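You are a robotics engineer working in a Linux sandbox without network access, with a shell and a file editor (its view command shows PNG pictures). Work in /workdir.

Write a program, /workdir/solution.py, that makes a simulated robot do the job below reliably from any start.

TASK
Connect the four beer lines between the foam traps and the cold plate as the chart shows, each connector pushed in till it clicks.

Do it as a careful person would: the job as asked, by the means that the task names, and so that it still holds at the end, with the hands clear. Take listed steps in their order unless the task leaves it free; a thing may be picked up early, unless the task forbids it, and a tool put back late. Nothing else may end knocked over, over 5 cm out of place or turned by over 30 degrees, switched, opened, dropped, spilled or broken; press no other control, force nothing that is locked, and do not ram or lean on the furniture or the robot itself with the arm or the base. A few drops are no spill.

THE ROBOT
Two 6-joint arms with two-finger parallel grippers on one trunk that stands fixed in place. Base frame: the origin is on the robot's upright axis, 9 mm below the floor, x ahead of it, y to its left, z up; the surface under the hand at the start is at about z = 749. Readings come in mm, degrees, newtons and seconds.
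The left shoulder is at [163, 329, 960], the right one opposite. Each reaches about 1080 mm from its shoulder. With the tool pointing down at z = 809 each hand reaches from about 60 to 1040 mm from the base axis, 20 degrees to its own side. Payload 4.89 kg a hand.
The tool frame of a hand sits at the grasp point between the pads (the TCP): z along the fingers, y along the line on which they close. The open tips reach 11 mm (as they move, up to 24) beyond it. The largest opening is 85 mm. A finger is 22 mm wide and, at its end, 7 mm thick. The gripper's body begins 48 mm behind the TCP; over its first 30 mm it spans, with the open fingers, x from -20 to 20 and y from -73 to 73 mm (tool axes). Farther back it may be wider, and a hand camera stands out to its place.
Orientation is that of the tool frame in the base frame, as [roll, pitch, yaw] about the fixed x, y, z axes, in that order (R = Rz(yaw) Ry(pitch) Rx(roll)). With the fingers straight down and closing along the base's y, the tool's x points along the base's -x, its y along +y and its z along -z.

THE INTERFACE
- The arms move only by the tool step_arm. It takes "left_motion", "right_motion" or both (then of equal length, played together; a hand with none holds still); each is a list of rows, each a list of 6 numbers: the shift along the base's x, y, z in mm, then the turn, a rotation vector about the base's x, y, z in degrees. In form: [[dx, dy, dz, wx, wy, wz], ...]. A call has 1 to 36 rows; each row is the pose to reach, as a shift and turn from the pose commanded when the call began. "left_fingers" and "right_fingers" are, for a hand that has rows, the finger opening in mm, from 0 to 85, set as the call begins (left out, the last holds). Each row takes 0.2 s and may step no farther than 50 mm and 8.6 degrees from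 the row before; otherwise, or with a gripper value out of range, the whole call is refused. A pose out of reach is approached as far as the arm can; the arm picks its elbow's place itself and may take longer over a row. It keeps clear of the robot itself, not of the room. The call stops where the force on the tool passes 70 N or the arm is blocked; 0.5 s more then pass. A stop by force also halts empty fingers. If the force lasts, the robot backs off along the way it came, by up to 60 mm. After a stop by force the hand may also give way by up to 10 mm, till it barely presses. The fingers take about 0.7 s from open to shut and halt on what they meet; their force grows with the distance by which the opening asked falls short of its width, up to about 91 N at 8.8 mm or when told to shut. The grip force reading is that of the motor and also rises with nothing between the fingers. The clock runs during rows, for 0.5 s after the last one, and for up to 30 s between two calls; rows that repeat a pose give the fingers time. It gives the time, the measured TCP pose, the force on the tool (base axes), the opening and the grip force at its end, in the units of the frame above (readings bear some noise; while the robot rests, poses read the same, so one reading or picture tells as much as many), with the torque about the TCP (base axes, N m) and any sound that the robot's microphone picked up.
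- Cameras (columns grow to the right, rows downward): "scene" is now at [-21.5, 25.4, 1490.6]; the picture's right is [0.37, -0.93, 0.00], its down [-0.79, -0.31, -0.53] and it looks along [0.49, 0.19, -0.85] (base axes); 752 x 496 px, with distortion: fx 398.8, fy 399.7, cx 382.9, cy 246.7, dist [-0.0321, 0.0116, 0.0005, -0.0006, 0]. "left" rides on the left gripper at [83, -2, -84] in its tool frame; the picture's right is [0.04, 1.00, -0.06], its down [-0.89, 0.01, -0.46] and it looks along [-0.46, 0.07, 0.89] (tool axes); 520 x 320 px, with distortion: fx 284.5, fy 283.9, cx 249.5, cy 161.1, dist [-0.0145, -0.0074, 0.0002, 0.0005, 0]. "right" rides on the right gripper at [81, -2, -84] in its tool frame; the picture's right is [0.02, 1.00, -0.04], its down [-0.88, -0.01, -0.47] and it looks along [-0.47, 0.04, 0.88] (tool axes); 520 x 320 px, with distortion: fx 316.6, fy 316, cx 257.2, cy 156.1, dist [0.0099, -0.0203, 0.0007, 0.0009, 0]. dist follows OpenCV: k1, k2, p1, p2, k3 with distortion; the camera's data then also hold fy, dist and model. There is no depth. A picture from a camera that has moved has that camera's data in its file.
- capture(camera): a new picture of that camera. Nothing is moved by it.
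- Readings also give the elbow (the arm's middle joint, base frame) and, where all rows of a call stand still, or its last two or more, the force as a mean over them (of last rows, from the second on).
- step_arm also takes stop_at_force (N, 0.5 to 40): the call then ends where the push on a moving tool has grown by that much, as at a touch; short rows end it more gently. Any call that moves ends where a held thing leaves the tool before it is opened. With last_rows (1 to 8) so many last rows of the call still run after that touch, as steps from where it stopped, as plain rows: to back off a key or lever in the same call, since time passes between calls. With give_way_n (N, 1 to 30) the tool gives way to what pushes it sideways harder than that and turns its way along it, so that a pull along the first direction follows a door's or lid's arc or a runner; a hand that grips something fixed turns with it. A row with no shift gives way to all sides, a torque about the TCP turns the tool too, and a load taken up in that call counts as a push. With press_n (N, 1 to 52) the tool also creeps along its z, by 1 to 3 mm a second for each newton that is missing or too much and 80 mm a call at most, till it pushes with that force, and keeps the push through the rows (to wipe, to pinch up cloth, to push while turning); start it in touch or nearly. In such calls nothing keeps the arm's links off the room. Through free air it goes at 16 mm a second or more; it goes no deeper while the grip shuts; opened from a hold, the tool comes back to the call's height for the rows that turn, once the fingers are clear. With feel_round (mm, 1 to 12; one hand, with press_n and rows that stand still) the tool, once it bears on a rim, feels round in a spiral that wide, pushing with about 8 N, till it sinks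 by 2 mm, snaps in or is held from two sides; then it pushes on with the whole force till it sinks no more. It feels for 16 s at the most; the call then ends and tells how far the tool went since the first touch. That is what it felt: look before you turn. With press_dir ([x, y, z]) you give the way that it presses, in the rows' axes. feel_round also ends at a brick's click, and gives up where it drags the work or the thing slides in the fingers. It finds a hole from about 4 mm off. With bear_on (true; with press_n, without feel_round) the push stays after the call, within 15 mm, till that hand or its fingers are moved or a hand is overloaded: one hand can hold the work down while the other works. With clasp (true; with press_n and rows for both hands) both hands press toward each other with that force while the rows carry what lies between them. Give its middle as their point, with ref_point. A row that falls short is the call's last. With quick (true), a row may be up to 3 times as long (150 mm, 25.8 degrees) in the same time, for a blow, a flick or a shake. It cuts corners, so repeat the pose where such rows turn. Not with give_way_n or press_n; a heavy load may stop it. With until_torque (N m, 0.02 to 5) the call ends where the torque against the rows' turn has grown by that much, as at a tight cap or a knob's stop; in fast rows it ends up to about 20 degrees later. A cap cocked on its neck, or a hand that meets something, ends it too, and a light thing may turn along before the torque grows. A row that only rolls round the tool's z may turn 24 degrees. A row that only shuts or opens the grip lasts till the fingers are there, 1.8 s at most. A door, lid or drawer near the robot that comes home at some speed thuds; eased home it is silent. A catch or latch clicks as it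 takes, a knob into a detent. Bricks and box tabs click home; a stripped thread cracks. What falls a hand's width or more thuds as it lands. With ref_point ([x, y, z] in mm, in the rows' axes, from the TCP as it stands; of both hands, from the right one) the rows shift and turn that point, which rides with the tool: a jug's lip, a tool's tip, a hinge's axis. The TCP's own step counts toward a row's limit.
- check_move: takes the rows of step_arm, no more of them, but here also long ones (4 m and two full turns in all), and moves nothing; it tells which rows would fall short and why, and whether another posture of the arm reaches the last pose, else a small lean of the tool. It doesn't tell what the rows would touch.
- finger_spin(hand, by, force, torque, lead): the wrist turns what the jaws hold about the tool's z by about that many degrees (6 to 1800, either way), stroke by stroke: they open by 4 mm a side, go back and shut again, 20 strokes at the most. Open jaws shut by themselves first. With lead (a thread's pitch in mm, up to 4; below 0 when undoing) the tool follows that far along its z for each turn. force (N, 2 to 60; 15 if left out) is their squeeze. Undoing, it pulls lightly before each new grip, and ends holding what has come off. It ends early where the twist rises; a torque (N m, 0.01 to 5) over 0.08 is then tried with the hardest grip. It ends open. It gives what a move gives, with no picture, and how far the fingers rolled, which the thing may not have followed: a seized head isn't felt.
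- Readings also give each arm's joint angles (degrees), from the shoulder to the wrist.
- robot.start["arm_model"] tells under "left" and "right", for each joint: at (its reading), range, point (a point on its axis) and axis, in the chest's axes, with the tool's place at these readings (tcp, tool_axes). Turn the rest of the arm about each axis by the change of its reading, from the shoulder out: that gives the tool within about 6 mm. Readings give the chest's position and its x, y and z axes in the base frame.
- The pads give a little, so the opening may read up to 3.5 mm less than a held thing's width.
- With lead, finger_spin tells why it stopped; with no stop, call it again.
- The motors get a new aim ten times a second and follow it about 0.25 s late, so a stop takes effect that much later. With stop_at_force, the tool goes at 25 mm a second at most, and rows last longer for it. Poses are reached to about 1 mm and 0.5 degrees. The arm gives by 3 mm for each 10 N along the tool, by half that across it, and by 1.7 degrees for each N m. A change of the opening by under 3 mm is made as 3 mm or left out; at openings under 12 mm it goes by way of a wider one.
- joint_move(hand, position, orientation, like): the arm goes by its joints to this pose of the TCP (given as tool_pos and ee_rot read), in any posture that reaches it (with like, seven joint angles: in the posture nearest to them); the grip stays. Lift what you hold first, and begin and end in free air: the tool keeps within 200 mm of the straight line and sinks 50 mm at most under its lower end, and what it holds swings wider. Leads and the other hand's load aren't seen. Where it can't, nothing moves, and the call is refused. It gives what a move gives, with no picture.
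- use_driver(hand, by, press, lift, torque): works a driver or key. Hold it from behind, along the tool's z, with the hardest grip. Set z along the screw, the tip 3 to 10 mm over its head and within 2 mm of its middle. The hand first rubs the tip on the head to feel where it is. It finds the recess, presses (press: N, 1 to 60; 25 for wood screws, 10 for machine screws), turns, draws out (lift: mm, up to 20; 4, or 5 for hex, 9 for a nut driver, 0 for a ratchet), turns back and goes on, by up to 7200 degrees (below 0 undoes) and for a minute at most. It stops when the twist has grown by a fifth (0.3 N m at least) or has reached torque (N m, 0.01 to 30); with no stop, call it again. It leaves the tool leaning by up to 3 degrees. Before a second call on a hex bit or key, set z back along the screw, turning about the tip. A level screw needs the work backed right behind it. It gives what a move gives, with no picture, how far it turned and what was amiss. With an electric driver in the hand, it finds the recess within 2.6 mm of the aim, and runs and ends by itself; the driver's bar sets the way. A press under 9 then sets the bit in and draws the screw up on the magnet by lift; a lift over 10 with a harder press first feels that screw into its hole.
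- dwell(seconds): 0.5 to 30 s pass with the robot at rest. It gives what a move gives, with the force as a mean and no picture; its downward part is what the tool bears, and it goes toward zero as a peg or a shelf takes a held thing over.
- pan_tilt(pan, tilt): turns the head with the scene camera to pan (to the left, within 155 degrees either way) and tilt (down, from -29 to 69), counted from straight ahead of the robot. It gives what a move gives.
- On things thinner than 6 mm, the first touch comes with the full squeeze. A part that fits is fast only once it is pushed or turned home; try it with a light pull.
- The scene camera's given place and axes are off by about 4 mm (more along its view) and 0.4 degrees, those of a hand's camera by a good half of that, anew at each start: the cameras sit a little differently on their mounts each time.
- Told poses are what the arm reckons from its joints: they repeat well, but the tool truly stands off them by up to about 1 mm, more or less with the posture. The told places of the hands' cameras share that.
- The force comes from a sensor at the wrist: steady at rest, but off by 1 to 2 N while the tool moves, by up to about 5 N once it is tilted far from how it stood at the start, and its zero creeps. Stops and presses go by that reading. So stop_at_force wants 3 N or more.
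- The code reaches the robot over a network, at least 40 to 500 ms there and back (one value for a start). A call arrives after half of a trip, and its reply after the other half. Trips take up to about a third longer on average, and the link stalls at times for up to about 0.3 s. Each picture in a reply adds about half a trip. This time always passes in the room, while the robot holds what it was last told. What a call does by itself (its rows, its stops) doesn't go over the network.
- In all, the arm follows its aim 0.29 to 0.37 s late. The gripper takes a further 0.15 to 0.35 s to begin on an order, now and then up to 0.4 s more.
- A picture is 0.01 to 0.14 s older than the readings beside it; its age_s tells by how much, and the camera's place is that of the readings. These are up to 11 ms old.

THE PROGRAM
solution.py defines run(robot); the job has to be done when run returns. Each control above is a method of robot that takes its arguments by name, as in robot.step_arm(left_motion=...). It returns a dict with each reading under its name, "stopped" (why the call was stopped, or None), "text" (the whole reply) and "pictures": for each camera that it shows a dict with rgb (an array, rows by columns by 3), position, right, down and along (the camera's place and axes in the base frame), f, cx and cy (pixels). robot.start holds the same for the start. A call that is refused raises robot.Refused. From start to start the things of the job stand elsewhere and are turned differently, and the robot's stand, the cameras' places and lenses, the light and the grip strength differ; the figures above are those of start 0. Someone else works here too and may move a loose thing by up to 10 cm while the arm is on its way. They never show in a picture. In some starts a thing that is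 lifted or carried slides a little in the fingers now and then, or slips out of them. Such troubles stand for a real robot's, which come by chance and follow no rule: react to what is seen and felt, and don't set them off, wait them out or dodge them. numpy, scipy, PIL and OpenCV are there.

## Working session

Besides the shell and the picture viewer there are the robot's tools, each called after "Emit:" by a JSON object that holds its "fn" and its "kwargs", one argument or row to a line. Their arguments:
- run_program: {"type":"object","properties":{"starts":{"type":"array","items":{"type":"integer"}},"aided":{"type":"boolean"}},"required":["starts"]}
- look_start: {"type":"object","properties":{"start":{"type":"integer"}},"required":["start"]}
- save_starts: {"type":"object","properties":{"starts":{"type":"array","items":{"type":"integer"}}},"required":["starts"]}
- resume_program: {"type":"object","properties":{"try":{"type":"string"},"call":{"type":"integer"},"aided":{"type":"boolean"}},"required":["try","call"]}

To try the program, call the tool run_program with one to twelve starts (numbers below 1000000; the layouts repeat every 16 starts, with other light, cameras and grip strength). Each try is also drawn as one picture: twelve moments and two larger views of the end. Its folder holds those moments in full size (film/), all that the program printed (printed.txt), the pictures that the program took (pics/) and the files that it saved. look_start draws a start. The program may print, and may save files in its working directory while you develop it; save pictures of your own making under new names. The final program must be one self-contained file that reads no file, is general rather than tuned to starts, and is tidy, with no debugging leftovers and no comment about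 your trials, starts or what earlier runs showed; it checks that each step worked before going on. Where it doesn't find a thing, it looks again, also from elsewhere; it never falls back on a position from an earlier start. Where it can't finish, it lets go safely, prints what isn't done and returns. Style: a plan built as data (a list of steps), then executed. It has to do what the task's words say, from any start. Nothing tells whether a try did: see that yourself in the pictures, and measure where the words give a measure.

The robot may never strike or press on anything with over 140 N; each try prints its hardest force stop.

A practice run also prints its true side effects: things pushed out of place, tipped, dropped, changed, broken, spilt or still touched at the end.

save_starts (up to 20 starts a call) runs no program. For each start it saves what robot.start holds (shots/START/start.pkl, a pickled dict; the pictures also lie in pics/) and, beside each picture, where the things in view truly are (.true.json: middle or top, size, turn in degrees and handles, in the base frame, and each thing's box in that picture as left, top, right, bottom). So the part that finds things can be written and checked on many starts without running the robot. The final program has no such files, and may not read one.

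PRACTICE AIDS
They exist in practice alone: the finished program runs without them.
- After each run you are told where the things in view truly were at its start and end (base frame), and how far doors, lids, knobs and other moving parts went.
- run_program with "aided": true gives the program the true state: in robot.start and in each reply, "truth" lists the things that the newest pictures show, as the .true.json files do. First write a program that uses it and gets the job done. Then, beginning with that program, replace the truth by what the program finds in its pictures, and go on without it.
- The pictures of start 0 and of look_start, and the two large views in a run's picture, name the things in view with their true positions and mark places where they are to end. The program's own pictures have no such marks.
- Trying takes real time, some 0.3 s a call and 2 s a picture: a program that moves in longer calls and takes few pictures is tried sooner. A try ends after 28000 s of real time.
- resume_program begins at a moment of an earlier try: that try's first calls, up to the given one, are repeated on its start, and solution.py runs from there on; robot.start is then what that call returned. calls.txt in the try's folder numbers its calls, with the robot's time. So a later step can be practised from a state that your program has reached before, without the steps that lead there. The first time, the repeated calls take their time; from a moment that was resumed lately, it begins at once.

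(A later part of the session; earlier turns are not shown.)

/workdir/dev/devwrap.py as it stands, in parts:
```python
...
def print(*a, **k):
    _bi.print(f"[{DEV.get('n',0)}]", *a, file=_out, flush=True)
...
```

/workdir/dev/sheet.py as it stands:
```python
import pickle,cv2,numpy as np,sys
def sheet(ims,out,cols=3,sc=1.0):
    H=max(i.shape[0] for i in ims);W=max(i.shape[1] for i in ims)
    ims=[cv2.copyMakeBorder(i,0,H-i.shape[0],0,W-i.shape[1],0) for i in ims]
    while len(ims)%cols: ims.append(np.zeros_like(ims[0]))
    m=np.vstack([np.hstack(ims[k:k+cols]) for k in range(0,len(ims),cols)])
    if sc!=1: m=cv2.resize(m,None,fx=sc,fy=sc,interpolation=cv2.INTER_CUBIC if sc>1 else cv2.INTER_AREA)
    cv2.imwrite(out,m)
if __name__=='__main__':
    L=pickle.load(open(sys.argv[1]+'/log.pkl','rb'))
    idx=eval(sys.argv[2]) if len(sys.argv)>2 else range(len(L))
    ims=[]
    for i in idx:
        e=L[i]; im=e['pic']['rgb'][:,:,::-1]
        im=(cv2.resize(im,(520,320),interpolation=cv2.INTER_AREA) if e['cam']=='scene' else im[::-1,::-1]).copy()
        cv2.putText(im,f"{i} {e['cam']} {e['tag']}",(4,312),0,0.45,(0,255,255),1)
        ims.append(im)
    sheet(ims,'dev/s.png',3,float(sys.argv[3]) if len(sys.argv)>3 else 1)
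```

```bash
cd /workdir && cat src/10_head.py src/40_table.py; cat dev/t_dip.py; cat dev/mk_dip.py
```

```text
"""Connect the four beer lines between the foam traps and the cold plate as the chart shows.

The left hand serves the foam traps and the right hand the cold plate. The robot finds the two
rows of sockets, calibrates each hand camera on them and reads the chart. Then, line by line, it
takes one connector in each hand, carries the line over and pushes each connector in until it
clicks. Lengths are in mm, angles in degrees and forces in newtons, all in the base frame.
"""
import contextlib
import functools
import itertools
from dataclasses import dataclass, field, replace

import cv2
import numpy as np
from scipy import ndimage
from scipy.optimize import least_squares
from scipy.spatial import cKDTree
from scipy.spatial.transform import Rotation

HANDS = ("left", "right")
OTHER = {"left": "right", "right": "left"}
SIDE = {"left": 1, "right": -1}
SOCKET_NAMES = {"left": ("ALE", "PALE", "PORTER", "CIDER"),
                "right": ("socket 1", "socket 2", "socket 3", "socket 4")}
COLOURS = ("red", "yellow", "blue", "white")
UP = np.array([0.0, 0.0, 1.0])

# Rough sizes of the things; places, heights and the sockets' spacing are measured at each start.
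TABLE_GUESS = 742.0
SOCKET_HEIGHT, SOCKET_PITCH, SOCKET_RADIUS = 40.0, 50.0, 11.5
BLOCK_HALF_WIDTH, BLOCK_DEPTH, BLOCK_HEIGHT = 111.0, 95.0, 78.0
TRAP_SETBACK, TRAP_HALF_WIDTH, TRAP_HEIGHT = 8.0, 95.0, 150.0
PIN_LENGTH, BARREL_LENGTH, BARREL_RADIUS, FERRULE_LENGTH = 13.7, 29.4, 7.8, 7.8
PIN_RADIUS, BARREL_GAPS, EMPTY_GAP = 4.2, (13.3, 17.5), 4.4
TUBE_RADIUS, TUBE_LENGTH, TUBE_STEP = 3.5, 470.0, 8.0
CHART_SETBACK = 260.0
# The table in front of the blocks, counted from between their faces: (inward, left) of two
# corners of what is mapped. A wall stands along the left side; the front edge is open.
WORK_AREA = (-274.0, -400.0), (70.0, 376.0)
EDGE = -258.0
BRINK = EDGE + 22


class Trouble(Exception):
    """A step did not work; the message says what was seen or felt."""


# ------------------------------------------------------------------------------------ geometry

def unit(v):
    v = np.asarray(v, float)
    return v / np.linalg.norm(v, axis=-1, keepdims=True)


def ahead(heading):
    """The level unit vector with this heading."""
    angle = np.radians(np.asarray(heading, float))
    return np.stack([np.cos(angle), np.sin(angle), 0.0 * angle], -1)


def heading_of(v):
    return float(np.degrees(np.arctan2(v[1], v[0])))


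def wrap(angle):
    return (angle + 180.0) % 360.0 - 180.0


def turn(vector):
    """The matrix of a rotation vector in degrees."""
    return Rotation.from_rotvec(vector, degrees=True).as_matrix()


def turn_between(first, second):
    """The rotation vector, in degrees about the base axes, that takes one frame to another."""
    return Rotation.from_matrix(second @ first.T).as_rotvec(degrees=True)


def tool_axes(heading, lean, roll=0.0):
    """Fingers down, tips leaning toward the heading, camera behind; roll moves the wrist right."""
    tilt = Rotation.from_euler("ZXY", [heading, roll, -lean], degrees=True).as_matrix()
    return tilt @ np.diag([-1.0, 1.0, -1.0])


class View:
    """A picture with its camera. A correction is a shift and a turn in the camera's own axes."""

    def __init__(self, picture, correction=np.zeros(6)):
        self.picture = picture
        self.rgb = np.asarray(picture["rgb"], np.float32)
        u, _, vt = np.linalg.svd(np.array([picture[k] for k in ("right", "down", "along")]).T)
        self.told = np.array(picture["position"], float), u @ vt
        self.focal = np.array([picture["f"], picture.get("fy", picture["f"])])
        self.centre = np.array([picture["cx"], picture["cy"]])
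        self.dist = np.array(picture.get("dist", np.zeros(5)), float)
        self.correct(correction)

    def correct(self, correction):
        position, axes = self.told
        self.position = position + axes @ correction[:3]
        self.axes = axes @ turn(correction[3:])

    def project(self, points):
        """Pixels of points; those behind the camera or far outside its field get -1000."""
        q = (np.asarray(points, float) - self.position) @ self.axes
        depth = np.maximum(q[..., 2], 1e-3)
        x, y = np.clip(q[..., 0] / depth, -9, 9), np.clip(q[..., 1] / depth, -9, 9)
        k1, k2, p1, p2, k3 = self.dist
        r = x * x + y * y
        gain = 1 + r * (k1 + r * (k2 + r * k3))
        bent = np.stack([x * gain + 2 * p1 * x * y + p2 * (r + 2 * x * x),
                         y * gain + 2 * p2 * x * y + p1 * (r + 2 * y * y)], -1)
        return np.where((r < 3)[..., None], bent * self.focal + self.centre, -1000.0)

    def rays(self, pixels):
        pixels = np.asarray(pixels, float)
        matrix = np.array([[self.focal[0], 0, self.centre[0]], [0, self.focal[1], self.centre[1]],
                           [0, 0, 1]])
        flat = cv2.undistortPoints(pixels.reshape(-1, 1, 2), matrix, self.dist).reshape(-1, 2)
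        rays = unit(np.c_[flat, np.ones(len(flat))] @ self.axes.T)
        return rays.reshape(pixels.shape[:-1] + (3,))

    def on_level(self, pixels, height):
        rays = self.rays(pixels)
        return self.position + rays * (height - self.position[2]) / rays[..., 2:]

    def sees(self, points, border=1.0):
        pixels = self.project(points)
        size = np.array(self.rgb.shape[1::-1]) - 1
        return np.all((pixels >= border) & (pixels <= size - border), axis=-1)

    def sees_past(self, points, shapes):
        """Which of the points are in the picture and not behind one of the convex shapes."""
        hidden = np.zeros(self.rgb.shape[:2], np.uint8)
        for shape in shapes:
            pixels = self.project(shape)
            pixels = pixels[pixels[:, 0] > -999].astype(np.int32)
            if len(pixels) > 2:
                cv2.fillConvexPoly(hidden, cv2.convexHull(pixels), 1)
        hidden = cv2.dilate(hidden, np.ones((3, 3))).astype(np.float32)
        return self.sees(points) & (self.sample(hidden, points) < 0.5)

    def colours(self, points, blur=0.0):
        rgb = cv2.GaussianBlur(self.rgb, (0, 0), blur) if blur else self.rgb
        return np.stack([self.sample(rgb[..., k], points) for k in range(3)], -1)

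    def sample(self, image, points):
        """Values of a one-channel image of this view at the pixels of the points."""
        pixels = self.project(points)
        return ndimage.map_coordinates(image, [pixels[..., 1], pixels[..., 0]], order=1,
                                       mode="nearest")

    def log_grey(self, blur):
        return np.log(cv2.GaussianBlur(self.rgb.mean(2), (0, 0), blur) + 6.0)


# --------------------------------------------------------------------------- lines on the table

def ramp(values, low, high):
    return np.clip((values - low) / (high - low), 0.0, 1.0)


def peaks(score, least, apart):
    """The cells where a map is highest within some distance, the highest first."""
    tops = (score == ndimage.maximum_filter(score, 5)) & (score > least)
    found = []
    for cell in np.argwhere(tops)[np.argsort(-score[tops])[:200]]:
        if all(np.linalg.norm(cell - other) > apart for other in found):
            found.append(cell)
    return [tuple(cell) for cell in found]


def chroma(rgb):
    """Red and blue against green, as log ratios."""
    logs = np.log(rgb + 4.0 + 0.08 * rgb.max(-1, keepdims=True))
    return logs[..., ::2] - logs[..., 1:2]


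def strong_colours(tint, slack=0.0):
    """How surely a chroma, counted from that of the background, is red, yellow or blue."""
    redder, bluer = tint[..., 0], tint[..., 1]
    hue, depth = np.degrees(np.arctan2(bluer, redder)), np.hypot(redder, bluer)
    return {"red": ramp(depth, 0.3, 0.65) * ramp(abs(hue) - slack, 38, 26),
            "yellow": ramp(depth, 0.15, 0.45) * ramp(abs(hue + 72) - slack, 32, 22),
            "blue": ramp(depth, 0.22, 0.5) * ramp(abs(hue - 105) - slack, 35, 24)}


def looks_empty(view, mouth, hiding):
    """Whether the socket at this frame's origin shows as a dark, colourless spot on its face."""
    barrel = mouth.point(*box_points((-4, -4, 2), (-1, 4, 5), (3, 4, 3)).T)
    face = mouth.point(0, *np.meshgrid([-26, -22, -18, 18, 22, 26], [-5, 0, 5])).reshape(-1, 3)
    if not view.sees_past(barrel, hiding).all():
        return False
    barrel, face = view.colours(barrel).mean(0), view.colours(face).mean(0)
    return barrel.max() < 0.9 * face.max() and np.linalg.norm(chroma(barrel) - chroma(face)) < 0.4


@dataclass(eq=False)
class Piece:
    """A barrel or a bit of tube on the table; heading is toward the line's end."""
    colour: str
    centre: np.ndarray
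    heading: float
    score: float
    radius: float = BARREL_RADIUS

    def point(self, along, across=0.0):
        along, across = (np.asarray(a, float)[..., None] for a in (along, across))
        return self.centre + along * ahead(self.heading) + across * ahead(self.heading + 90)


class TopView:
    """Pictures redrawn from above: for each cell, the lines' colours and whether it is bare."""

    def __init__(self, frame, low, high, cell):
        low, high = np.maximum(low, WORK_AREA[0]), np.minimum(high, WORK_AREA[1])
        self.frame, self.low, self.cell = frame, low, cell
        self.x, self.y = np.meshgrid(*(np.arange(a, b, cell) for a, b in zip(low, high)),
                                     indexing="ij")
        self.points = frame.point(self.x, self.y, BARREL_RADIUS)
        self.paint = {colour: np.zeros(self.x.shape, np.float32) for colour in COLOURS}
        self.clutter = np.ones(self.x.shape, np.float32)
        self.seen = np.zeros(self.x.shape, np.float32)
        self.sights = np.zeros(self.points.shape, np.float32)

    def add(self, view, hiding, table_chroma=None):
        """Draw in a view, less what the convex shapes hide. Gives the table's chroma in it."""
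        seen = view.sees_past(self.points, hiding)
        if seen.sum() < 100:
            return table_chroma
        rgb = view.colours(self.points, 0.8)
        if table_chroma is None:
            middle = seen & (abs(self.x + 130) < 110) & (abs(self.y) < 280)
            table_chroma = np.median(chroma(rgb)[middle if middle.sum() > 100 else seen], axis=0)
        tint = chroma(rgb) - table_chroma
        paint = strong_colours(tint)
        paint["red"] *= self.x > EDGE  # the floor has a like hue
        glaring = ramp(rgb[..., :2].min(2), 200, 225) * ramp(tint[..., 1], -0.04, -0.14)
        paint["yellow"] = np.maximum(paint["yellow"], glaring)
        # Deep shade has the hue of the yellow line, but is not brighter than what lies round it.
        shade = (tint[..., 1] < 0) * (tint[..., 0] > -0.1) * (rgb[..., 0] < np.median(rgb[seen, 0]))
        paint["yellow"] *= ramp(self.brighter(rgb[..., 0], seen), 0.08, 0.35)
        pale = self.brighter(rgb[..., 1:].mean(2), seen) + 0.6 * tint.sum(2).clip(None, 0.25)
        paint["white"] = (ramp(pale, 0.2, 0.42) * ramp(tint.sum(2), 0.0, 0.12)
                          * ramp(sum(paint.values()), 0.7, 0.2))
        odd = ramp(np.linalg.norm(tint, axis=2), 0.3, 0.55) * ~shade
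        clutter = np.maximum(odd, sum(paint.values()))
        sights = unit(view.position - self.points)
        better = seen & (sights[..., 2] > self.sights[..., 2])
        for old, new in [(self.clutter, clutter), (self.seen, seen), (self.sights, sights)]:
            old[better] = new[better]
        for colour in COLOURS:
            self.paint[colour][better] = paint[colour][better]
        return table_chroma

    def brighter(self, channel, seen):
        """The log ratio of a channel to its surroundings."""
        unknown = ~seen | (self.x < EDGE + 8)
        nearest = ndimage.distance_transform_edt(unknown, return_indices=True)[1]
        light = np.log(channel + 6.0)
        table = (45 * light[tuple(nearest)]).astype(np.uint8)
        return seen * (light - cv2.medianBlur(table, int(52 / self.cell) | 1) / 45.0)

    def at(self, image, points, outside=0.0):
        index = (self.frame.local(points)[..., :2] - self.low) / self.cell
        return ndimage.map_coordinates(image, np.moveaxis(index, -1, 0), order=1, cval=outside)

    def stencil(self, heading, patches):
        """A filter that adds up weighted means over (along, across, weight) rectangles."""
        steps = np.arange(-int(52 / self.cell), int(52 / self.cell) + 1) * self.cell
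        x, y = np.meshgrid(steps, steps, indexing="ij")
        c, s, _ = ahead(heading - self.frame.heading)
        kernel = np.zeros(x.shape, np.float32)
        for along, across, weight in patches:
            patch = np.ones(x.shape)
            for value, (low, high) in ((c * x + s * y, along), (c * y - s * x, across)):
                patch *= ramp(np.minimum(value - low, high - value), -self.cell / 2, self.cell / 2)
            kernel += weight * patch / patch.sum()
        return kernel

    def barrels(self):
        return {colour: self.connectors(colour) for colour in COLOURS}

    def pins(self):
        """Where the barrels' pins must lie; they mirror the table and hardly show themselves."""
        maps = {colour: np.zeros(self.x.shape, np.float32) for colour in COLOURS}
        for piece in itertools.chain(*self.barrels.values()):
            along, across, _ = Row(piece.centre, piece.heading).local(self.points).T
            maps[piece.colour].T[(along > 0) & (along < BARREL_LENGTH / 2 + PIN_LENGTH)
                                 & (abs(across) < PIN_RADIUS + 0.5)] = 1
        return maps

    def connectors(self, colour):
        """Barrels, the clearest first: wider than the tube behind them, with none of it ahead."""
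        patches = [((-14, 14), (-4, 4), 0.3), ((16, 24), (-8, 8), -0.3), ((24, 44), (-9, 9), -0.7),
                   ((-46, -26), (-4, 4), 0.45)]
        for along, (inner, outer), weight in [((-14, 14), (4, 7.5), 0.45),
                                              ((-15, 15), (9.5, 15), -0.6),
                                              ((-26, -17), (6, 13), -0.25)]:
            patches += [(along, (inner, outer), weight), (along, (-outer, -inner), weight)]
        headings = np.arange(0, 360, 10)
        scores = np.array([cv2.filter2D(self.paint[colour], -1, self.stencil(heading, patches),
                                        borderType=cv2.BORDER_CONSTANT) for heading in headings])
        best, way = scores.max(0), headings[scores.argmax(0)]
        found = [self.centred(Piece(colour, self.points[cell], way[cell], best[cell]))
                 for cell in peaks(best, 1.0, 45 / self.cell)]
        return [piece for piece in found if self.is_barrel(piece)]

    def centred(self, piece):
        """The barrel, moved and turned onto the middle of its colour."""
        along, across = np.meshgrid(np.arange(-21, 21.1), np.arange(-10.5, 11))
        for _ in range(6):
            paint = self.at(self.paint[piece.colour], piece.point(along, across)) + 1e-6
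            rear, front = (np.average(across, weights=paint * (abs(along - middle) < 6))
                           for middle in (-7, 7))
            forward = np.average(along, weights=paint * (abs(across) > 4))
            piece = replace(piece, centre=piece.point(forward, (rear + front) / 2),
                            heading=piece.heading + 0.5 * np.degrees((front - rear) / 14))
        return piece

    def is_barrel(self, piece):
        """Whether a piece lies on the table, is wide enough, and is no part of a larger thing."""
        paint = self.paint[piece.colour]
        along, across = np.meshgrid(np.arange(-10, 10.1), np.arange(-13, 13.1))
        ring = piece.centre + np.arange(20, 46, 3)[:, None, None] * ahead(np.arange(0, 360, 5))
        return (self.frame.local(piece.centre)[0] > EDGE - 4
                and np.median(self.at(paint, piece.point(along, across)).sum(0)) > 11.5
                and self.at(paint, ring).sum() < 0.25 * self.at(self.seen, ring).sum())

    def follow(self, connector):
        """Bits of the tube, one to a step, from a connector back along its line."""
        fine, coarse = (cv2.GaussianBlur(self.paint[connector.colour], (0, 0), blur / self.cell)
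                        for blur in (3.0, 12.0))
        ridge = fine * ramp(coarse, 0.55, 0.42)
        bends = np.array([-28, -16, -7, 0, 7, 16, 28])
        behind = -BARREL_LENGTH / 2 - FERRULE_LENGTH
        places = connector.point(behind, np.arange(-15, 16, 3))[:, None]
        headings = np.full((len(places), 1), connector.heading, float)
        gains = np.zeros(len(places))
        for _ in range(int(TUBE_LENGTH / TUBE_STEP)):
            parent = np.repeat(np.arange(len(gains)), len(bends))
            bend = np.tile(bends, len(gains))
            heading = headings[parent, -1] + bend
            place = places[parent, -1] - TUBE_STEP * ahead(heading)
            visited = np.linalg.norm(places[parent] - place[:, None], axis=2) < 0.8 * TUBE_STEP
            gain = gains[parent] + self.at(ridge, place) - (bend / 45) ** 2 - visited.any(1)
            order = np.argsort(-gain)
            _, first = np.unique(np.c_[place / 3, heading / 10][order].round(), axis=0,
                                 return_index=True)
            keep = order[np.sort(first)[:80]]
            places = np.concatenate([places[parent[keep]], place[keep, None]], axis=1)
            headings, gains = np.c_[headings[parent[keep]], heading[keep]], gain[keep]
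        scores = self.at(ridge, places[0])
        last = np.argmax(np.cumsum(scores - 0.25))
        smooth = ndimage.gaussian_filter1d(headings[0], 1.0)
        centres = places[0] - (BARREL_RADIUS - TUBE_RADIUS) * UP
        return [Piece(connector.colour, centres[k], smooth[k], scores[k], TUBE_RADIUS)
                for k in range(2, last)]

    def tube_near(self, piece):
        """The bit of tube that lies about where this one was seen, or None."""
        along, across = np.meshgrid(np.arange(-12, 12.1, 2), np.arange(-4, 4.1))
        weights, best = np.exp(-(across / 3) ** 2), None
        for shift, swing in itertools.product(np.arange(-10, 10.1, 0.5), range(-24, 25, 4)):
            moved = replace(piece, centre=piece.point(0, shift), heading=piece.heading + swing)
            paint = self.at(self.paint[piece.colour], moved.point(along, across))
            moved.score = np.average(paint, weights=weights)
            if moved.score > (best.score if best else 0.5):
                best = moved
        return best

    def others(self, colour):
        """The map of all that is not bare table, less the line of this colour."""
        own = cv2.dilate(self.paint[colour], np.ones((int(5 / self.cell) | 1,) * 2))
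        rest = sum(self.paint[name] + self.pins[name] for name in COLOURS if name != colour)
        rest += self.wider_than(self.paint[colour], 24)
        return np.maximum(self.clutter - 2 * own, rest).clip(0, 1) * (self.x > EDGE + 8)

    def wider_than(self, image, width):
        disc = cv2.getStructuringElement(cv2.MORPH_ELLIPSE, (int(width / self.cell) | 1,) * 2)
        return cv2.morphologyEx(image, cv2.MORPH_OPEN, disc)

from lib import *
import time
R=pickle.load(open('/tmp/dip.pkl','rb'))
def silhouette(P,sight,centre,axis,grow,blur):
    across=unit(np.cross(sight,axis)); along=np.cross(across,sight)
    u,v=(abs(((P-centre)*w).sum(-1)) for w in (along,across))
    cos=abs(sight@axis); r=BARREL_RADIUS
    end=BARREL_LENGTH/2*np.sqrt(1-cos**2)+cos*np.sqrt((r*r-v*v).clip(0))
    return ramp(r+grow-v,-blur,blur)*ramp(end+grow-u,-blur,blur)
def fit(r,slack=1.5,use=(0,1)):
    V=r['views']; n=V[1]
    M=[(abs(v['a'])<27)&(abs(v['b'])<13)&~((v['a']<-4)&(abs(v['b'])<5.5))&(v['seen']>.9)&(v['other']<.3) for v in V]
    def res(x):
        axis=np.cos(np.radians(x[4]))*ahead(n['heading']+x[3])-np.sin(np.radians(x[4]))*UP
        out=[]
        for k in use:
            v,m=V[k],M[k]; c=n['centre']+x[:3]+(np.r_[x[7:9],0] if k==0 else 0)
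            out.append((silhouette(v['P'][m],v['sight'][m],c,axis,x[5+k],(2.,1.)[k])-v['paint'][m])*(.4,1)[k])
        return np.concatenate(out+[x[7:9]/slack,x[5:7],[x[2]/20]])
    f=min((least_squares(res,np.r_[0,0,d/4,0,d,0,0,0,0],x_scale=[1,1,1,4,4,1,1,1,1],diff_step=None,ftol=1e-3) for d in (0,25)),key=lambda f:f.cost)
    return f
if __name__=='__main__':
    t0=time.time(); O=[]
    for r in R:
        f=fit(r); n=r['views'][1]; e=n['centre']+f.x[:3]-r['t']['centre']; e0=n['centre']-r['t']['centre']
        O.append([90-r['t']['tilt'],f.x[4],f.x[2],e@ahead(n['heading']),e@ahead(n['heading']+90),e[2],e0@ahead(n['heading']),f.cost,f.x[3]])
    O=np.array(O); print((time.time()-t0)/len(R))
    for c in COLOURS:
        m=np.array([r['c']==c for r in R])&(abs(O[:,0])<3); print(c,m.sum(),O[m].mean(0),O[m].std(0))
    for r,o in zip(R,O):
        if abs(o[0])>6 or abs(o[1])>10: print(r['d'],r['n'],r['c'],o)
# collect (survey patch, close patch, truth) for barrels
from lib import *
from multiprocessing import Pool
def patch(top,p):
    a,b=np.meshgrid(np.arange(-30,30.1,1.),np.arange(-15,15.1,1.)); P=p.point(a,b)
    return dict(a=a,b=b,P=P,paint=top.at(top.paint[p.colour],P),seen=top.at(top.seen,P),other=sum(top.at(top.paint[c],P) for c in COLOURS if c!=p.colour),
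        sight=np.stack([top.at(top.sights[...,k],P) for k in range(3)],-1),centre=p.centre,heading=p.heading)
def one(d):
    out=[]
    try: L,I,rig=load_run(d)
    except Exception: return out
    tc={}; top=None
    for i,e in enumerate(L):
        if not e['truth']: continue
        if 'survey' in e['stack']:
            if e['cam']=='left': top=TopView(rig.frame,*WORK_AREA,2.0)
            top.add(View(e['pic'],e['corr']),hiding(e['read'],rig),tc.get(e['cam'])) if e['cam'] in tc else tc.update({e['cam']:top.add(View(e['pic'],e['corr']),hiding(e['read'],rig))})
        elif 'see_piece' in e['stack'] and top:
            p=pose_of(e['read'],e['cam']); aim=p.to_base([0,0,98])-25*UP
            t=min((t for t in e['truth'] if 'connector' in t['name']),key=lambda t:np.linalg.norm(t['centre']-aim),default=None)
            if not t or np.linalg.norm((t['centre']-aim)[:2])>25: continue
            c=t['name'].split()[0]; m=rig.frame.local(aim)[:2]
            near=TopView(rig.frame,m-100,m+100,1.0); near.add(View(e['pic'],e['corr']),hiding(e['read'],rig),tc[e['cam']])
            Q=[min(x.connectors(c),key=lambda q:np.linalg.norm(q.centre-t['centre']),default=None) for x in (top,near)]
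            if None in Q or np.linalg.norm(Q[0].centre-Q[1].centre)>20: continue
            out.append(dict(d=d,n=e['n'],c=c,t=t,table=rig.table,views=[patch(x,q) for x,q in zip((top,near),Q)]))
    return out
R=sum(Pool(2).map(one,sys.argv[1:],1),[]); pickle.dump(R,open('/tmp/dip.pkl','wb')); print(len(R))
```

```bash
cd /workdir && ls runs | tr '\n' ' ' | fold -w 200 | tail -8; cat build.sh; cat dev/lib.py | head -60; ls /tmp/dip.pkl; nproc
```

```text
002_start8 003_start0 004_start0 005_start0 006_start0 009_start13 009_start8 009_start9 010_start3 011_start3 012_start0 012_start1 012_start13 012_start2 012_start4 012_start8 013_start0 013_start1 
013_start11 013_start2 013_start5 013_start6 013_start7 013_start8 014_start12 014_start14 014_start15 014_start16 014_start26 014_start6 014_start8 014_start9 015_start15 015_start26 015_start8 015_s
tart9 016_start15 016_start26 016_start8 016_start9 017_start26 018_start19 018_start20 018_start22 018_start24 018_start25 018_start26 018_start28 018_start29 018_start31 018_start58 019_start24 019_
start25 019_start29 019_start60 019_start61 019_start63 019_start64 019_start68 019_start70 019_start72 019_start73 019_start74 020_start63 021_start63 021_start70 021_start72 021_start75 021_start76 
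021_start77 021_start79 021_start80 021_start81 021_start82 021_start83 021_start86 022_start75 022_start83 023_start100 023_start101 023_start102 023_start103 023_start104 023_start105 023_start106 0
23_start107 023_start108 023_start109 023_start110 023_start111 025_start104 026_start104 027_start104 028_start104 029_start104 #!/bin/sh
cd /workdir
if [ "$1" = final ]; then cat src/*.py | grep -v '#DBG$' > solution.py; else cat src/*.py dev/devwrap.py > solution.py; fi
python3 -m py_compile solution.py; rm -rf __pycache__; wc -l solution.py
import glob,sys,pickle,json,os
sys.path.insert(0,'/workdir/dev')
exec(compile(''.join(open(f).read() for f in sorted(glob.glob('/workdir/src/*.py'))),'src','exec'))
from sheet import sheet
np.set_printoptions(precision=1,suppress=True,linewidth=170,legacy='1.25')
def shots(): return sorted(int(p.split('/')[-2]) for p in glob.glob('/workdir/shots/*/start.pkl'))
def shot(i): return pickle.load(open(f'/workdir/shots/{i}/start.pkl','rb'))
def truth(i):
    seen={}
    for f in glob.glob(f'/workdir/shots/{i}/pics/*.true.json'):
        for t in json.load(open(f))['things']:
            if 'centre' in t: seen[(t['name'],tuple(t['centre']))]=t
    return list(seen.values())
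def rect(v,P):
    m=v.project(P).astype('f4'); return cv2.remap(np.clip(v.rgb,0,255).astype('u1')[:,:,::-1],m[...,0],m[...,1],cv2.INTER_CUBIC)
_rows=pickle.load(open('/workdir/dev/rows.pkl','rb'))
def rig_of(i):
    (a,_),(b,_)=_rows[i]; return Row((a+b)/2,heading_of(a-b)-90)
def pose_of(read,hand):
    return Pose(np.array(read[hand+'_tool_pos'],float),Rotation.from_euler('xyz',read[hand+'_ee_rot'],degrees=True).as_matrix())
def hiding(read,rig):
    return rig.outlines()+[pose_of(read,h).to_base(finger_points(read[h+'_finger_gap'],s)) for h in HANDS for s in(-1,1)]
BGR=dict(red=(0,0,255),yellow=(0,255,255),blue=(255,80,0),white=(255,255,255))
def draw_top(top,pieces=(),T=(),sc=1.5):
    im=(top.seen*60)[...,None]*np.array([.6,1,.6])+ (top.clutter.clip(0,1)*top.seen)[...,None]*np.array([60,-30,60])
    for c in COLOURS: im=im*(1-top.paint[c][...,None])+top.paint[c][...,None]*np.array(BGR[c])
    im=cv2.resize(im.clip(0,255).astype('u1')[::-1,::-1],None,fx=sc,fy=sc)
    def px(p):
        i=(top.frame.local(p)[:2]-top.low)/top.cell; return (int(im.shape[1]-(i[1]+.5)*sc),int(im.shape[0]-(i[0]+.5)*sc))
    for p in pieces:
        cv2.line(im,px(p.centre),px(p.point(35)),(0,255,0),1); cv2.circle(im,px(p.centre),2,(0,160,0),-1); cv2.putText(im,f'{p.score:.2f}',px(p.point(0,14)),0,.35,BGR[p.colour])
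    for p in T: cv2.circle(im,px(p.centre),1,(0,0,0) if p.score>.4 else (0,255,0),-1)
    return im
def load_run(d):
    L=pickle.load(open(d+'/log.pkl','rb')); I=pickle.load(open(d+'/info.pkl','rb'))
    return L,I,Rig(*[Row(*I['rows'][h]) for h in HANDS])
/tmp/dip.pkl
2
```

```bash
cd /workdir && cat src/50_arms.py; cat dev/devwrap.py; cat dev/mkresume.py
```

```text
# ---------------------------------------------------------------------------------------- arms

STIFFNESS = 3.0  # newtons for each mm by which an arm is held back


class Linkage:
    """Where an arm's wrist stands for a pose of its tool, from the robot's arm model."""

    def __init__(self, model, chest):
        points = np.array(model["point"]) + chest
        tcp, tool_z = np.array(model["tcp"]) + chest, np.array(model["tool_axes"][2])
        self.base = points[0]
        self.shoulder = np.r_[points[0, :2], points[1, 2]]
        self.hand_length = (tcp - points[5]) @ tool_z
        centre = tcp - self.hand_length * tool_z
        self.wrist_length = np.linalg.norm(centre - points[5])
        across = np.array(model["axis"][1])
        across *= np.sign(across @ np.cross(UP, centre - self.base))
        self.wrist_offset = (centre - self.base) @ across
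        self.forearm_offset = (points[4] - self.base) @ across
        self.length = sum(np.linalg.norm(np.cross(points[b] - points[a], across))
                          for a, b in ((1, 3), (3, 4)))

    def bearing(self, pose):
        """The wrist's centre, and the heading of the upright plane in which the arm bends."""
        centre = pose.position - self.hand_length * pose.axes[:, 2]
        radius = max(np.hypot(*(centre - self.base)[:2]), abs(self.wrist_offset))
        offset = np.degrees(np.arcsin(self.wrist_offset / radius))
        return centre, heading_of(centre - self.base) - offset

    def wrist(self, pose):
        """The wrist's centre and the end of the forearm."""
        centre, heading = self.bearing(pose)
        across = ahead(heading + 90)
        forward = unit(np.cross(pose.axes[:, 2], across))
        return centre, (centre - self.wrist_length * forward
                        + (self.forearm_offset - self.wrist_offset) * across)

    def reaches(self, pose):
        """Neither folded against its own base, nor stretched straight, nor twisted to its stop."""
        centre, forearm = self.wrist(pose)
        twist = wrap(heading_of(pose.axes[:, 1]) - 90) - self.bearing(pose)[1]
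        return (np.hypot(*(centre - self.base)[:2]) > 228
                and np.linalg.norm(centre - self.shoulder) > 290
                and np.linalg.norm(forearm - self.base) < self.length - 6 and abs(twist) < 168)


def nearest_on(path, pose):
    """The pose on a path that lies nearest to a pose."""
    weights, nearest = np.array([1, 1, 1, 0.3, 0.3, 0.3]), []
    for first, second in zip(path, path[1:]):
        leg, offset = weights * first.row_to(second), weights * first.row_to(pose)
        share = np.clip(offset @ leg / (leg @ leg + 1e-9), 0, 1)
        nearest.append((np.linalg.norm(offset - share * leg), first.toward(second, share)))
    return min(nearest, key=lambda pair: pair[0])[1]


class Arms:
    """Moves the hands through poses and keeps the newest readings and sounds."""

    def __init__(self, robot):
        self.robot, self.reading, self.sounds = robot, robot.start, []
        self.aim = {hand: self.pose(hand) for hand in HANDS}
        self.correction = {camera: np.zeros(6) for camera in HANDS + ("scene",)}
        chest = np.array(robot.start["chest position"])
        self.linkage = {hand: Linkage(robot.start["arm_model"][hand], chest) for hand in HANDS}
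        self.eye = {hand: self.pose(hand).to_tool(robot.start["pictures"][hand]["position"])
                    for hand in HANDS}

    def pose(self, hand):
        axes = Rotation.from_euler("xyz", self.reading[hand + "_ee_rot"], degrees=True)
        return Pose(np.array(self.reading[hand + "_tool_pos"], float), axes.as_matrix())

    def force(self, hand):
        return np.array(self.reading[hand + "_ft_force"], float)

    def torque(self, hand):
        return np.array(self.reading[hand + "_wrist_torque"], float)

    def gap(self, hand):
        return float(self.reading[hand + "_finger_gap"])

    def lag(self, hand):
        return np.linalg.norm(self.pose(hand).position - self.aim[hand].position)

    def heard(self, sound):
        return any(sound in noise for noise in self.sounds)

    def look(self, camera):
        picture = self.robot.capture(camera=camera)["pictures"][camera]
        return View(picture, self.correction[camera])

    def viewpoint(self, hand, target, axes, distance, angle=17.0):
        """The pose whose camera sees the target this far off, at this angle to the tool's z."""
        sight = np.array([-np.sin(np.radians(angle)), 0.0, np.cos(np.radians(angle))])
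        return pose_with(axes, self.eye[hand] + distance * sight, target)

    def can_follow(self, hand, path):
        rows = [self.aim[hand].row_to(pose) for pose in path]
        try:
            return "short" not in self.robot.check_move(**{hand + "_motion": rows})["text"]
        except self.robot.Refused:
            return False

    def rows(self, paths, step):
        """The hands' paths, cut into equally many short steps."""
        rows = {hand: [] for hand in paths}
        last = {hand: self.aim[hand] for hand in paths}
        for leg in zip(*paths.values()):
            goals = dict(zip(paths, leg))
            spans = np.array([last[hand].row_to(goal) for hand, goal in goals.items()])
            count = int(max(np.linalg.norm(spans[:, :3], axis=1).max() / step,
                            np.linalg.norm(spans[:, 3:], axis=1).max() / 7.0, 1.0) + 0.99)
            for hand, goal in goals.items():
                rows[hand] += [last[hand].toward(goal, (i + 1) / count) for i in range(count)]
            last = goals
        return rows

    def still_ahead(self, rows):
        """What is left of the rows of a move that was stopped."""
        away = sum(np.linalg.norm([self.aim[hand].row_to(pose) for pose in poses], axis=1)
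                   for hand, poses in rows.items())
        first = min(away.argmin() + 1, len(away) - 1)
        return {hand: poses[first:] for hand, poses in rows.items()}

    def move(self, paths, fingers=None, step=40.0, **options):
        """Take the hands through their poses, in step. Gives why they stopped, or None."""
        rows = self.rows(paths, step)
        options.update({hand + "_fingers": float(gap) for hand, gap in (fingers or {}).items()})
        for first in range(0, len(next(iter(rows.values()))), 24):
            stopped = self.play({hand: rows[hand][first:first + 24] for hand in rows}, options)
            if stopped:
                return stopped
        return None

    def play(self, rows, options):
        motions = {hand + "_motion": [self.aim[hand].row_to(pose) for pose in poses]
                   for hand, poses in rows.items()}
        try:
            self.reading = self.robot.step_arm(**motions, **options)
        except self.robot.Refused as refusal:
            raise Trouble(f"the move was refused ({refusal})") from None
        if self.reading.get("heard"):
            self.sounds.append(str(self.reading["heard"]))
        stopped = self.reading["stopped"]
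        for hand, poses in rows.items():
            if not stopped:
                self.aim[hand] = poses[-1]
            elif "row's line" in stopped:
                self.aim[hand] = nearest_on([self.aim[hand]] + poses, self.pose(hand))
            else:
                self.aim[hand] = self.pose(hand)
        return stopped

    def go(self, hand, *path, fingers=None, **options):
        return self.move({hand: path}, None if fingers is None else {hand: fingers}, **options)

    def set_fingers(self, hand, gap):
        self.go(hand, self.aim[hand], fingers=gap)

    def settle(self, hand, goal, within):
        """In free air, take out what is left between the measured pose and the goal."""
        for _ in range(3):
            error = np.array(self.pose(hand).row_to(goal))
            if np.linalg.norm(error[:3]) < within and np.linalg.norm(error[3:]) < 1.5 * within:
                break
            aim = self.aim[hand]
            self.go(hand, Pose(aim.position + 0.8 * error[:3], turn(0.6 * error[3:]) @ aim.axes))
        self.aim[hand] = self.pose(hand)




# ---- development wrapper
import pickle as _pk, sys as _sys, traceback as _tb, builtins as _bi
DEV = {'tag': ''}
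np.set_printoptions(precision=1, suppress=True, linewidth=200)
_out = open('out.txt', 'w')
def print(*a, **k):
    _bi.print(f"[{DEV.get('n',0)}]", *a, file=_out, flush=True)
def TRUTH(c):
    return [(t['centre'], t.get('tilt')) for t in (DEV.get('truth') or []) if t['name'] == c + ' connector']
np.set_printoptions(legacy='1.25')
class _Proxy:
    def __init__(s, r):
        s._r = r; s.start = r.start; s.Refused = r.Refused; s.log = []; s.calls = []; s.last = r.start
    def __getattr__(s, name):
        f = getattr(s._r, name)
        def call(**kw):
            DEV['n'] = DEV.get('n', 0) + 1
            r = f(**kw)
            st = []; fr = _sys._getframe(1)
            while fr and fr.f_code.co_name != 'run':
                st.append(fr.f_code.co_name); fr = fr.f_back
            st = [x for x in st if x not in ('look', 'play', 'move', 'go') and x[0] != '<']
            if name == 'capture':
                job = DEV.get('job'); c = kw['camera']; DEV['truth'] = r.get('truth')
                s.log.append(dict(tag=f"#{DEV['n']} {DEV['tag']} " + '/'.join(st[:2]), kind=DEV['tag'], stack=st, n=DEV['n'], cam=c, pic=r['pictures'][c], truth=r.get('truth'), ctx=DEV.get('ctx'),
                                  corr=job.arms.correction[c].copy() if job else np.zeros(6),
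                                  read={k: v for k, v in s.last.items() if k not in ('pictures', 'arm_model', 'truth', 'text')}))
            elif 'left_tool_pos' in r:
                s.last = r
                s.calls.append(dict(n=DEV['n'], name=name, stack=st, kw={k: (v[-1] if 'motion' in k else v) for k, v in kw.items()},
                                    read={k: v for k, v in r.items() if k not in ('pictures', 'arm_model', 'truth', 'text')}))
            return r
        return call
_init = Job.__init__
def _job_init(self, *a, **k):
    _init(self, *a, **k); DEV['job'] = self
Job.__init__ = _job_init
_run = run
def run(robot):
    p = _Proxy(robot)
    try:
        _run(p)
    except Exception:
        print('CRASH', _tb.format_exc()); _bi.print('CRASH')
    job = DEV.get('job')
    _pk.dump(p.log, open('log.pkl', 'wb'))
    _pk.dump(dict(calls=p.calls, rows={h: (r.middle, r.heading, r.pitch) for h, r in job.rig.rows.items()}, corr=job.arms.correction,
                  table=getattr(job, 'table', None), chart=getattr(job, 'chart', None)), open('info.pkl', 'wb'))
# mkresume.py RUN START REFRUN "blue,yellow:left" [extra.py] : dev solution that resumes with injected calibration
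from lib import *
import subprocess
d,start,ref,plugged=sys.argv[1:5]
cache=f'/tmp/calib_{os.path.basename(d)}.pkl'
S=shot(int(start))
if os.path.exists(d+'/info.pkl'):
    I=pickle.load(open(d+'/info.pkl','rb')); rows,corr=I['rows'],I['corr']
elif os.path.exists(cache): rows,corr=pickle.load(open(cache,'rb'))
else:
    _,I,rig=load_run(ref); rows={}; corr={}
    for h in HANDS:
        sg=[]; row=rig.rows[h]
        for f in sorted(glob.glob(f'{d}/pics/0[0-5][0-9]_{h}.png'))[1:7]:
            p=json.load(open(f[:-3]+'json')); p['rgb']=cv2.imread(f)[:,:,::-1]; v=View(p)
            sg+=[(v,k,px) for k,px in enumerate(socket_pixel(v,row,s) for s in row.sockets) if px is not None]
        row,corr[h],e=fit_row(sg,row); rows[h]=(row.middle,row.heading,row.pitch); print(h,len(sg),e,row.middle)
    pickle.dump((rows,corr),open(cache,'wb'))
eye={h:pose_of(S,h).to_tool(S['pictures'][h]['position']).tolist() for h in HANDS}
subprocess.run('./build.sh',shell=True)
rows={h:(np.array(r[0]).tolist(),float(r[1]),float(r[2])) for h,r in rows.items()}; corr={h:np.array(c).tolist() for h,c in corr.items()}
open('solution.py','a').write(f'''
_run2 = run
def run(robot):
    s = robot.start
    s['arm_model'] = {json.loads(json.dumps(S['arm_model'],default=lambda a:a.tolist()))!r}
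    s.setdefault('chest position', {list(S['chest position'])!r})
    if 'left_tool_pos' not in s: s.update(robot.dwell(seconds=0.5))
    s['pictures'] = {{h: dict(position=[0, 0, 0]) for h in HANDS}}
    _run2(robot)
def _find(self):
    self.arms.eye = {{h: np.array(e) for h, e in {eye!r}.items()}}
    self.arms.correction.update({{h: np.array(c) for h, c in {corr!r}.items()}})
    self.use_rig(*[Row(np.array(r[0]), r[1], r[2]) for r in {rows!r}.values()])
    self.lines = {{c: [End(c, h, k) for h, k in zip(HANDS, ks)] for c, ks in dict(red=(0, 1), yellow=(1, 0), blue=(2, 3), white=(3, 2)).items()}}
    for end in self.loose_ends():
        if {{end.colour, end.colour + ':' + end.hand}} & set({plugged.split(',')!r}):
            end.plugged = True; self.rig.add_plug(end.hand, end.socket)
Job.find_rig = _find; Job.measure_row = lambda self, hand: None; Job.learn_chart = lambda self: None
'''+(open(sys.argv[5]).read() if len(sys.argv)>5 else ''))
```

```bash
cd /workdir && PYTHONPATH=dev:$PYTHONPATH python3 - <<'E'
from lib import *
R=pickle.load(open('/tmp/dip.pkl','rb'))
print(len(R))
for r in R:
    dip=90-r['t']['tilt']; h=r['t']['centre'][2]-r['table']
    if abs(dip)>12: print(r['d'],r['n'],r['c'],round(dip),round(h,1))
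print(R[0]['t'])
E
cat src/30_shapes.py; ls runs/021_start72; cat runs/021_start72/out.txt | grep -E "STEP (take|lay|push home)|Trying|steer" | head -50
```

```text
351
runs/018_start24 71 red 15 11.0
runs/018_start24 76 red 15 11.0
runs/018_start24 79 red 15 11.0
runs/018_start24 368 red 13 10.0
runs/018_start29 293 red 25 14.8
runs/018_start29 405 red 14 10.8
runs/018_start29 419 red 14 10.8
runs/018_start29 518 red 15 11.8
runs/018_start29 592 red 15 23.8
runs/019_start24 71 red 15 11.2
runs/019_start24 218 red 14 11.2
runs/019_start72 65 red 16 11.4
runs/019_start72 70 red 16 11.4
runs/021_start72 65 red 16 11.0
runs/021_start72 70 red 16 11.0
runs/027_start104 5 red 32 17.0
runs/027_start104 8 red 32 17.0
runs/027_start104 22 red 32 17.0
runs/027_start104 36 red 30 16.0
runs/028_start104 5 red 30 16.0
runs/028_start104 19 red 33 17.0
runs/028_start104 33 red 28 15.0
runs/029_start104 5 red 30 16.0
runs/029_start104 202 red 20 12.0
runs/029_start104 223 red 20 12.0
{'name': 'red connector', 'centre': [833.0, 352.0, 742.0], 'size': [15.0, 15.0, 50.0], 'yaw': 152.0, 'tilt': 90, 'foot_top_z': [734.0, 750.0]}
# -------------------------------------------------------------------------------------- shapes

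@dataclass(eq=False)
class Pose:
    position: np.ndarray
    axes: np.ndarray

    def shifted(self, shift):
        return Pose(self.position + shift, self.axes)

    def drawn_back(self, distance):
        return self.shifted(-distance * self.axes[:, 2])

    def to_base(self, points):
        return np.asarray(points, float) @ self.axes.T + self.position

    def to_tool(self, points):
        return (np.asarray(points, float) - self.position) @ self.axes

    def toward(self, other, share):
        return Pose(self.position + share * (other.position - self.position),
                    turn(share * turn_between(self.axes, other.axes)) @ self.axes)

    def row_to(self, other):
        return np.r_[other.position - self.position, turn_between(self.axes, other.axes)].tolist()


def pose_with(axes, tool_point, place):
    """The pose with these axes that brings a point of the tool frame to a place."""
    return Pose(place - axes @ np.asarray(tool_point, float), axes)


def box_points(low, high, counts=(2, 2, 2)):
    return np.array(list(itertools.product(*map(np.linspace, low, high, counts))))


def tip_reach(gap):
    """How far the finger tips stand beyond the TCP at this opening."""
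    return np.interp(gap, [16, 26, 36, 60, 85], [24.4, 23.9, 23.0, 19.0, 11.0])


def finger_points(gap, side):
    """Points on the outline of one finger and its links, in the tool frame."""
    heights = [-48, -27, -12, 2, tip_reach(gap)]
    z = np.linspace(heights[0], heights[-1], 14)
    half_width = np.interp(z, heights, [20, 20, 12, 11, 11])
    thickness = np.interp(z, heights, [39, 31, 16, 9, 7])
    outline = [(x, y) for x in (-1, 1) for y in (0, 0.5, 1)] + [(x, 1) for x in (-0.5, 0, 0.5)]
    return np.vstack([np.c_[x * half_width, side * (gap / 2 + y * thickness), z]
                      for x, y in outline])


@functools.lru_cache(maxsize=None)
def hand_points(gap):
    """Points on the outline of a gripper with its camera and wrist, in the tool frame."""
    body = [box_points((-20, -65, -78), (20, 65, -62), (4, 9, 2)),
            box_points((68, -18, -112), (102, 18, -72), (3, 3, 3))]
    rings = [radius * ahead(angle) + z * UP for angle in range(0, 360, 20)
             for radius, z in ((42, -85), (42, -115), (48, -145), (48, -180))]
    return np.vstack([finger_points(gap, -1), finger_points(gap, 1)] + body + rings)


class Rig:
    """The two blocks. Its frame lies on the table between them, in the plane of their faces."""

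    def __init__(self, traps, plate):
        self.rows = {"left": traps, "right": plate}
        self.scale = (traps.pitch + plate.pitch) / (2 * SOCKET_PITCH)
        middle = (traps.middle + plate.middle) / 2
        self.table = middle[2] - self.scale * SOCKET_HEIGHT
        heading = heading_of(traps.middle - plate.middle) - 90
        self.frame = Row(np.r_[middle[:2], self.table], heading)
        self.blocks = [self.box(row, 0, BLOCK_HALF_WIDTH, BLOCK_HEIGHT) for row in (traps, plate)]
        self.blocks.append(self.box(traps, TRAP_SETBACK, TRAP_HALF_WIDTH, TRAP_HEIGHT))
        self.plugs = {}

    def box(self, row, setback, half_width, height):
        foot = self.frame.local(row.middle) * [1, 1, 0]
        return (foot + self.scale * np.array([setback, -half_width, -20]),
                foot + self.scale * np.array([BLOCK_DEPTH, half_width, height]))

    def socket(self, hand, number):
        return np.r_[self.rows[hand].sockets[number, :2], self.table + self.scale * SOCKET_HEIGHT]

    def clearance(self, points):
        """The least distance from points to the blocks and to what is plugged into them."""
        local = self.frame.local(points)
        return min(np.linalg.norm(local - np.clip(local, low, high), axis=-1).min()
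                   for low, high in self.blocks + list(self.plugs.values()))

    def add_plug(self, hand, number):
        mouth = self.frame.local(self.socket(hand, number))
        self.plugs[hand, number] = mouth + [-45, -9, -60], mouth + [0, 9, 9]

    def outlines(self):
        return [self.frame.point(*box_points(low * [1, 1, 0], high, (9, 9, 9)).T)
                for low, high in self.blocks]

    def loop(self, trap, socket):
        """About where a line will lie on the table when it is plugged in at both ends."""
        first = self.frame.local(self.socket("left", trap))[1]
        second = self.frame.local(self.socket("right", socket))[1]
        across, out, _ = ahead(np.arange(1, 180, 2)).T
        depth = 0.53 * TUBE_LENGTH - 0.42 * (first - second)
        return self.frame.point(-25 - (depth + 15) * out ** 0.75,
                                (first + second + (first - second) * across) / 2, BARREL_RADIUS)


calls.txt
film
film.png
info.pkl
log.pkl
out.txt
pics
printed.txt
solution.py
[62] STEP take the red line's connector for socket 2
[74] STEP lay the red line's connector for socket 2 in the clear
[86] STEP take the red line's connector for ALE
[93] STEP lay the red line's connector for ALE in the clear
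[105] STEP take the red line's connector for ALE
[114] STEP take the red line's connector for socket 2
[127] STEP push home the red line's connector for ALE
[158] STEP push home the red line's connector for socket 2
[205] STEP take the blue line's connector for PORTER
[214] STEP take the blue line's connector for socket 4
[228] STEP push home the blue line's connector for PORTER
[261] STEP push home the blue line's connector for socket 4
[290] STEP take the yellow line's connector for PALE
[297] STEP lay the yellow line's connector for PALE in the clear
[309] STEP take the yellow line's connector for PALE
[319] STEP take the yellow line's connector for socket 1
[332] STEP push home the yellow line's connector for PALE
[365] STEP push home the yellow line's connector for socket 1
[398] STEP take the white line's connector for CIDER
[406] STEP lay the white line's connector for CIDER in the clear
[418] STEP take the white line's connector for CIDER
[427] STEP take the white line's connector for socket 3
[442] STEP push home the white line's connector for CIDER
[476] STEP push home the white line's connector for socket 3
```

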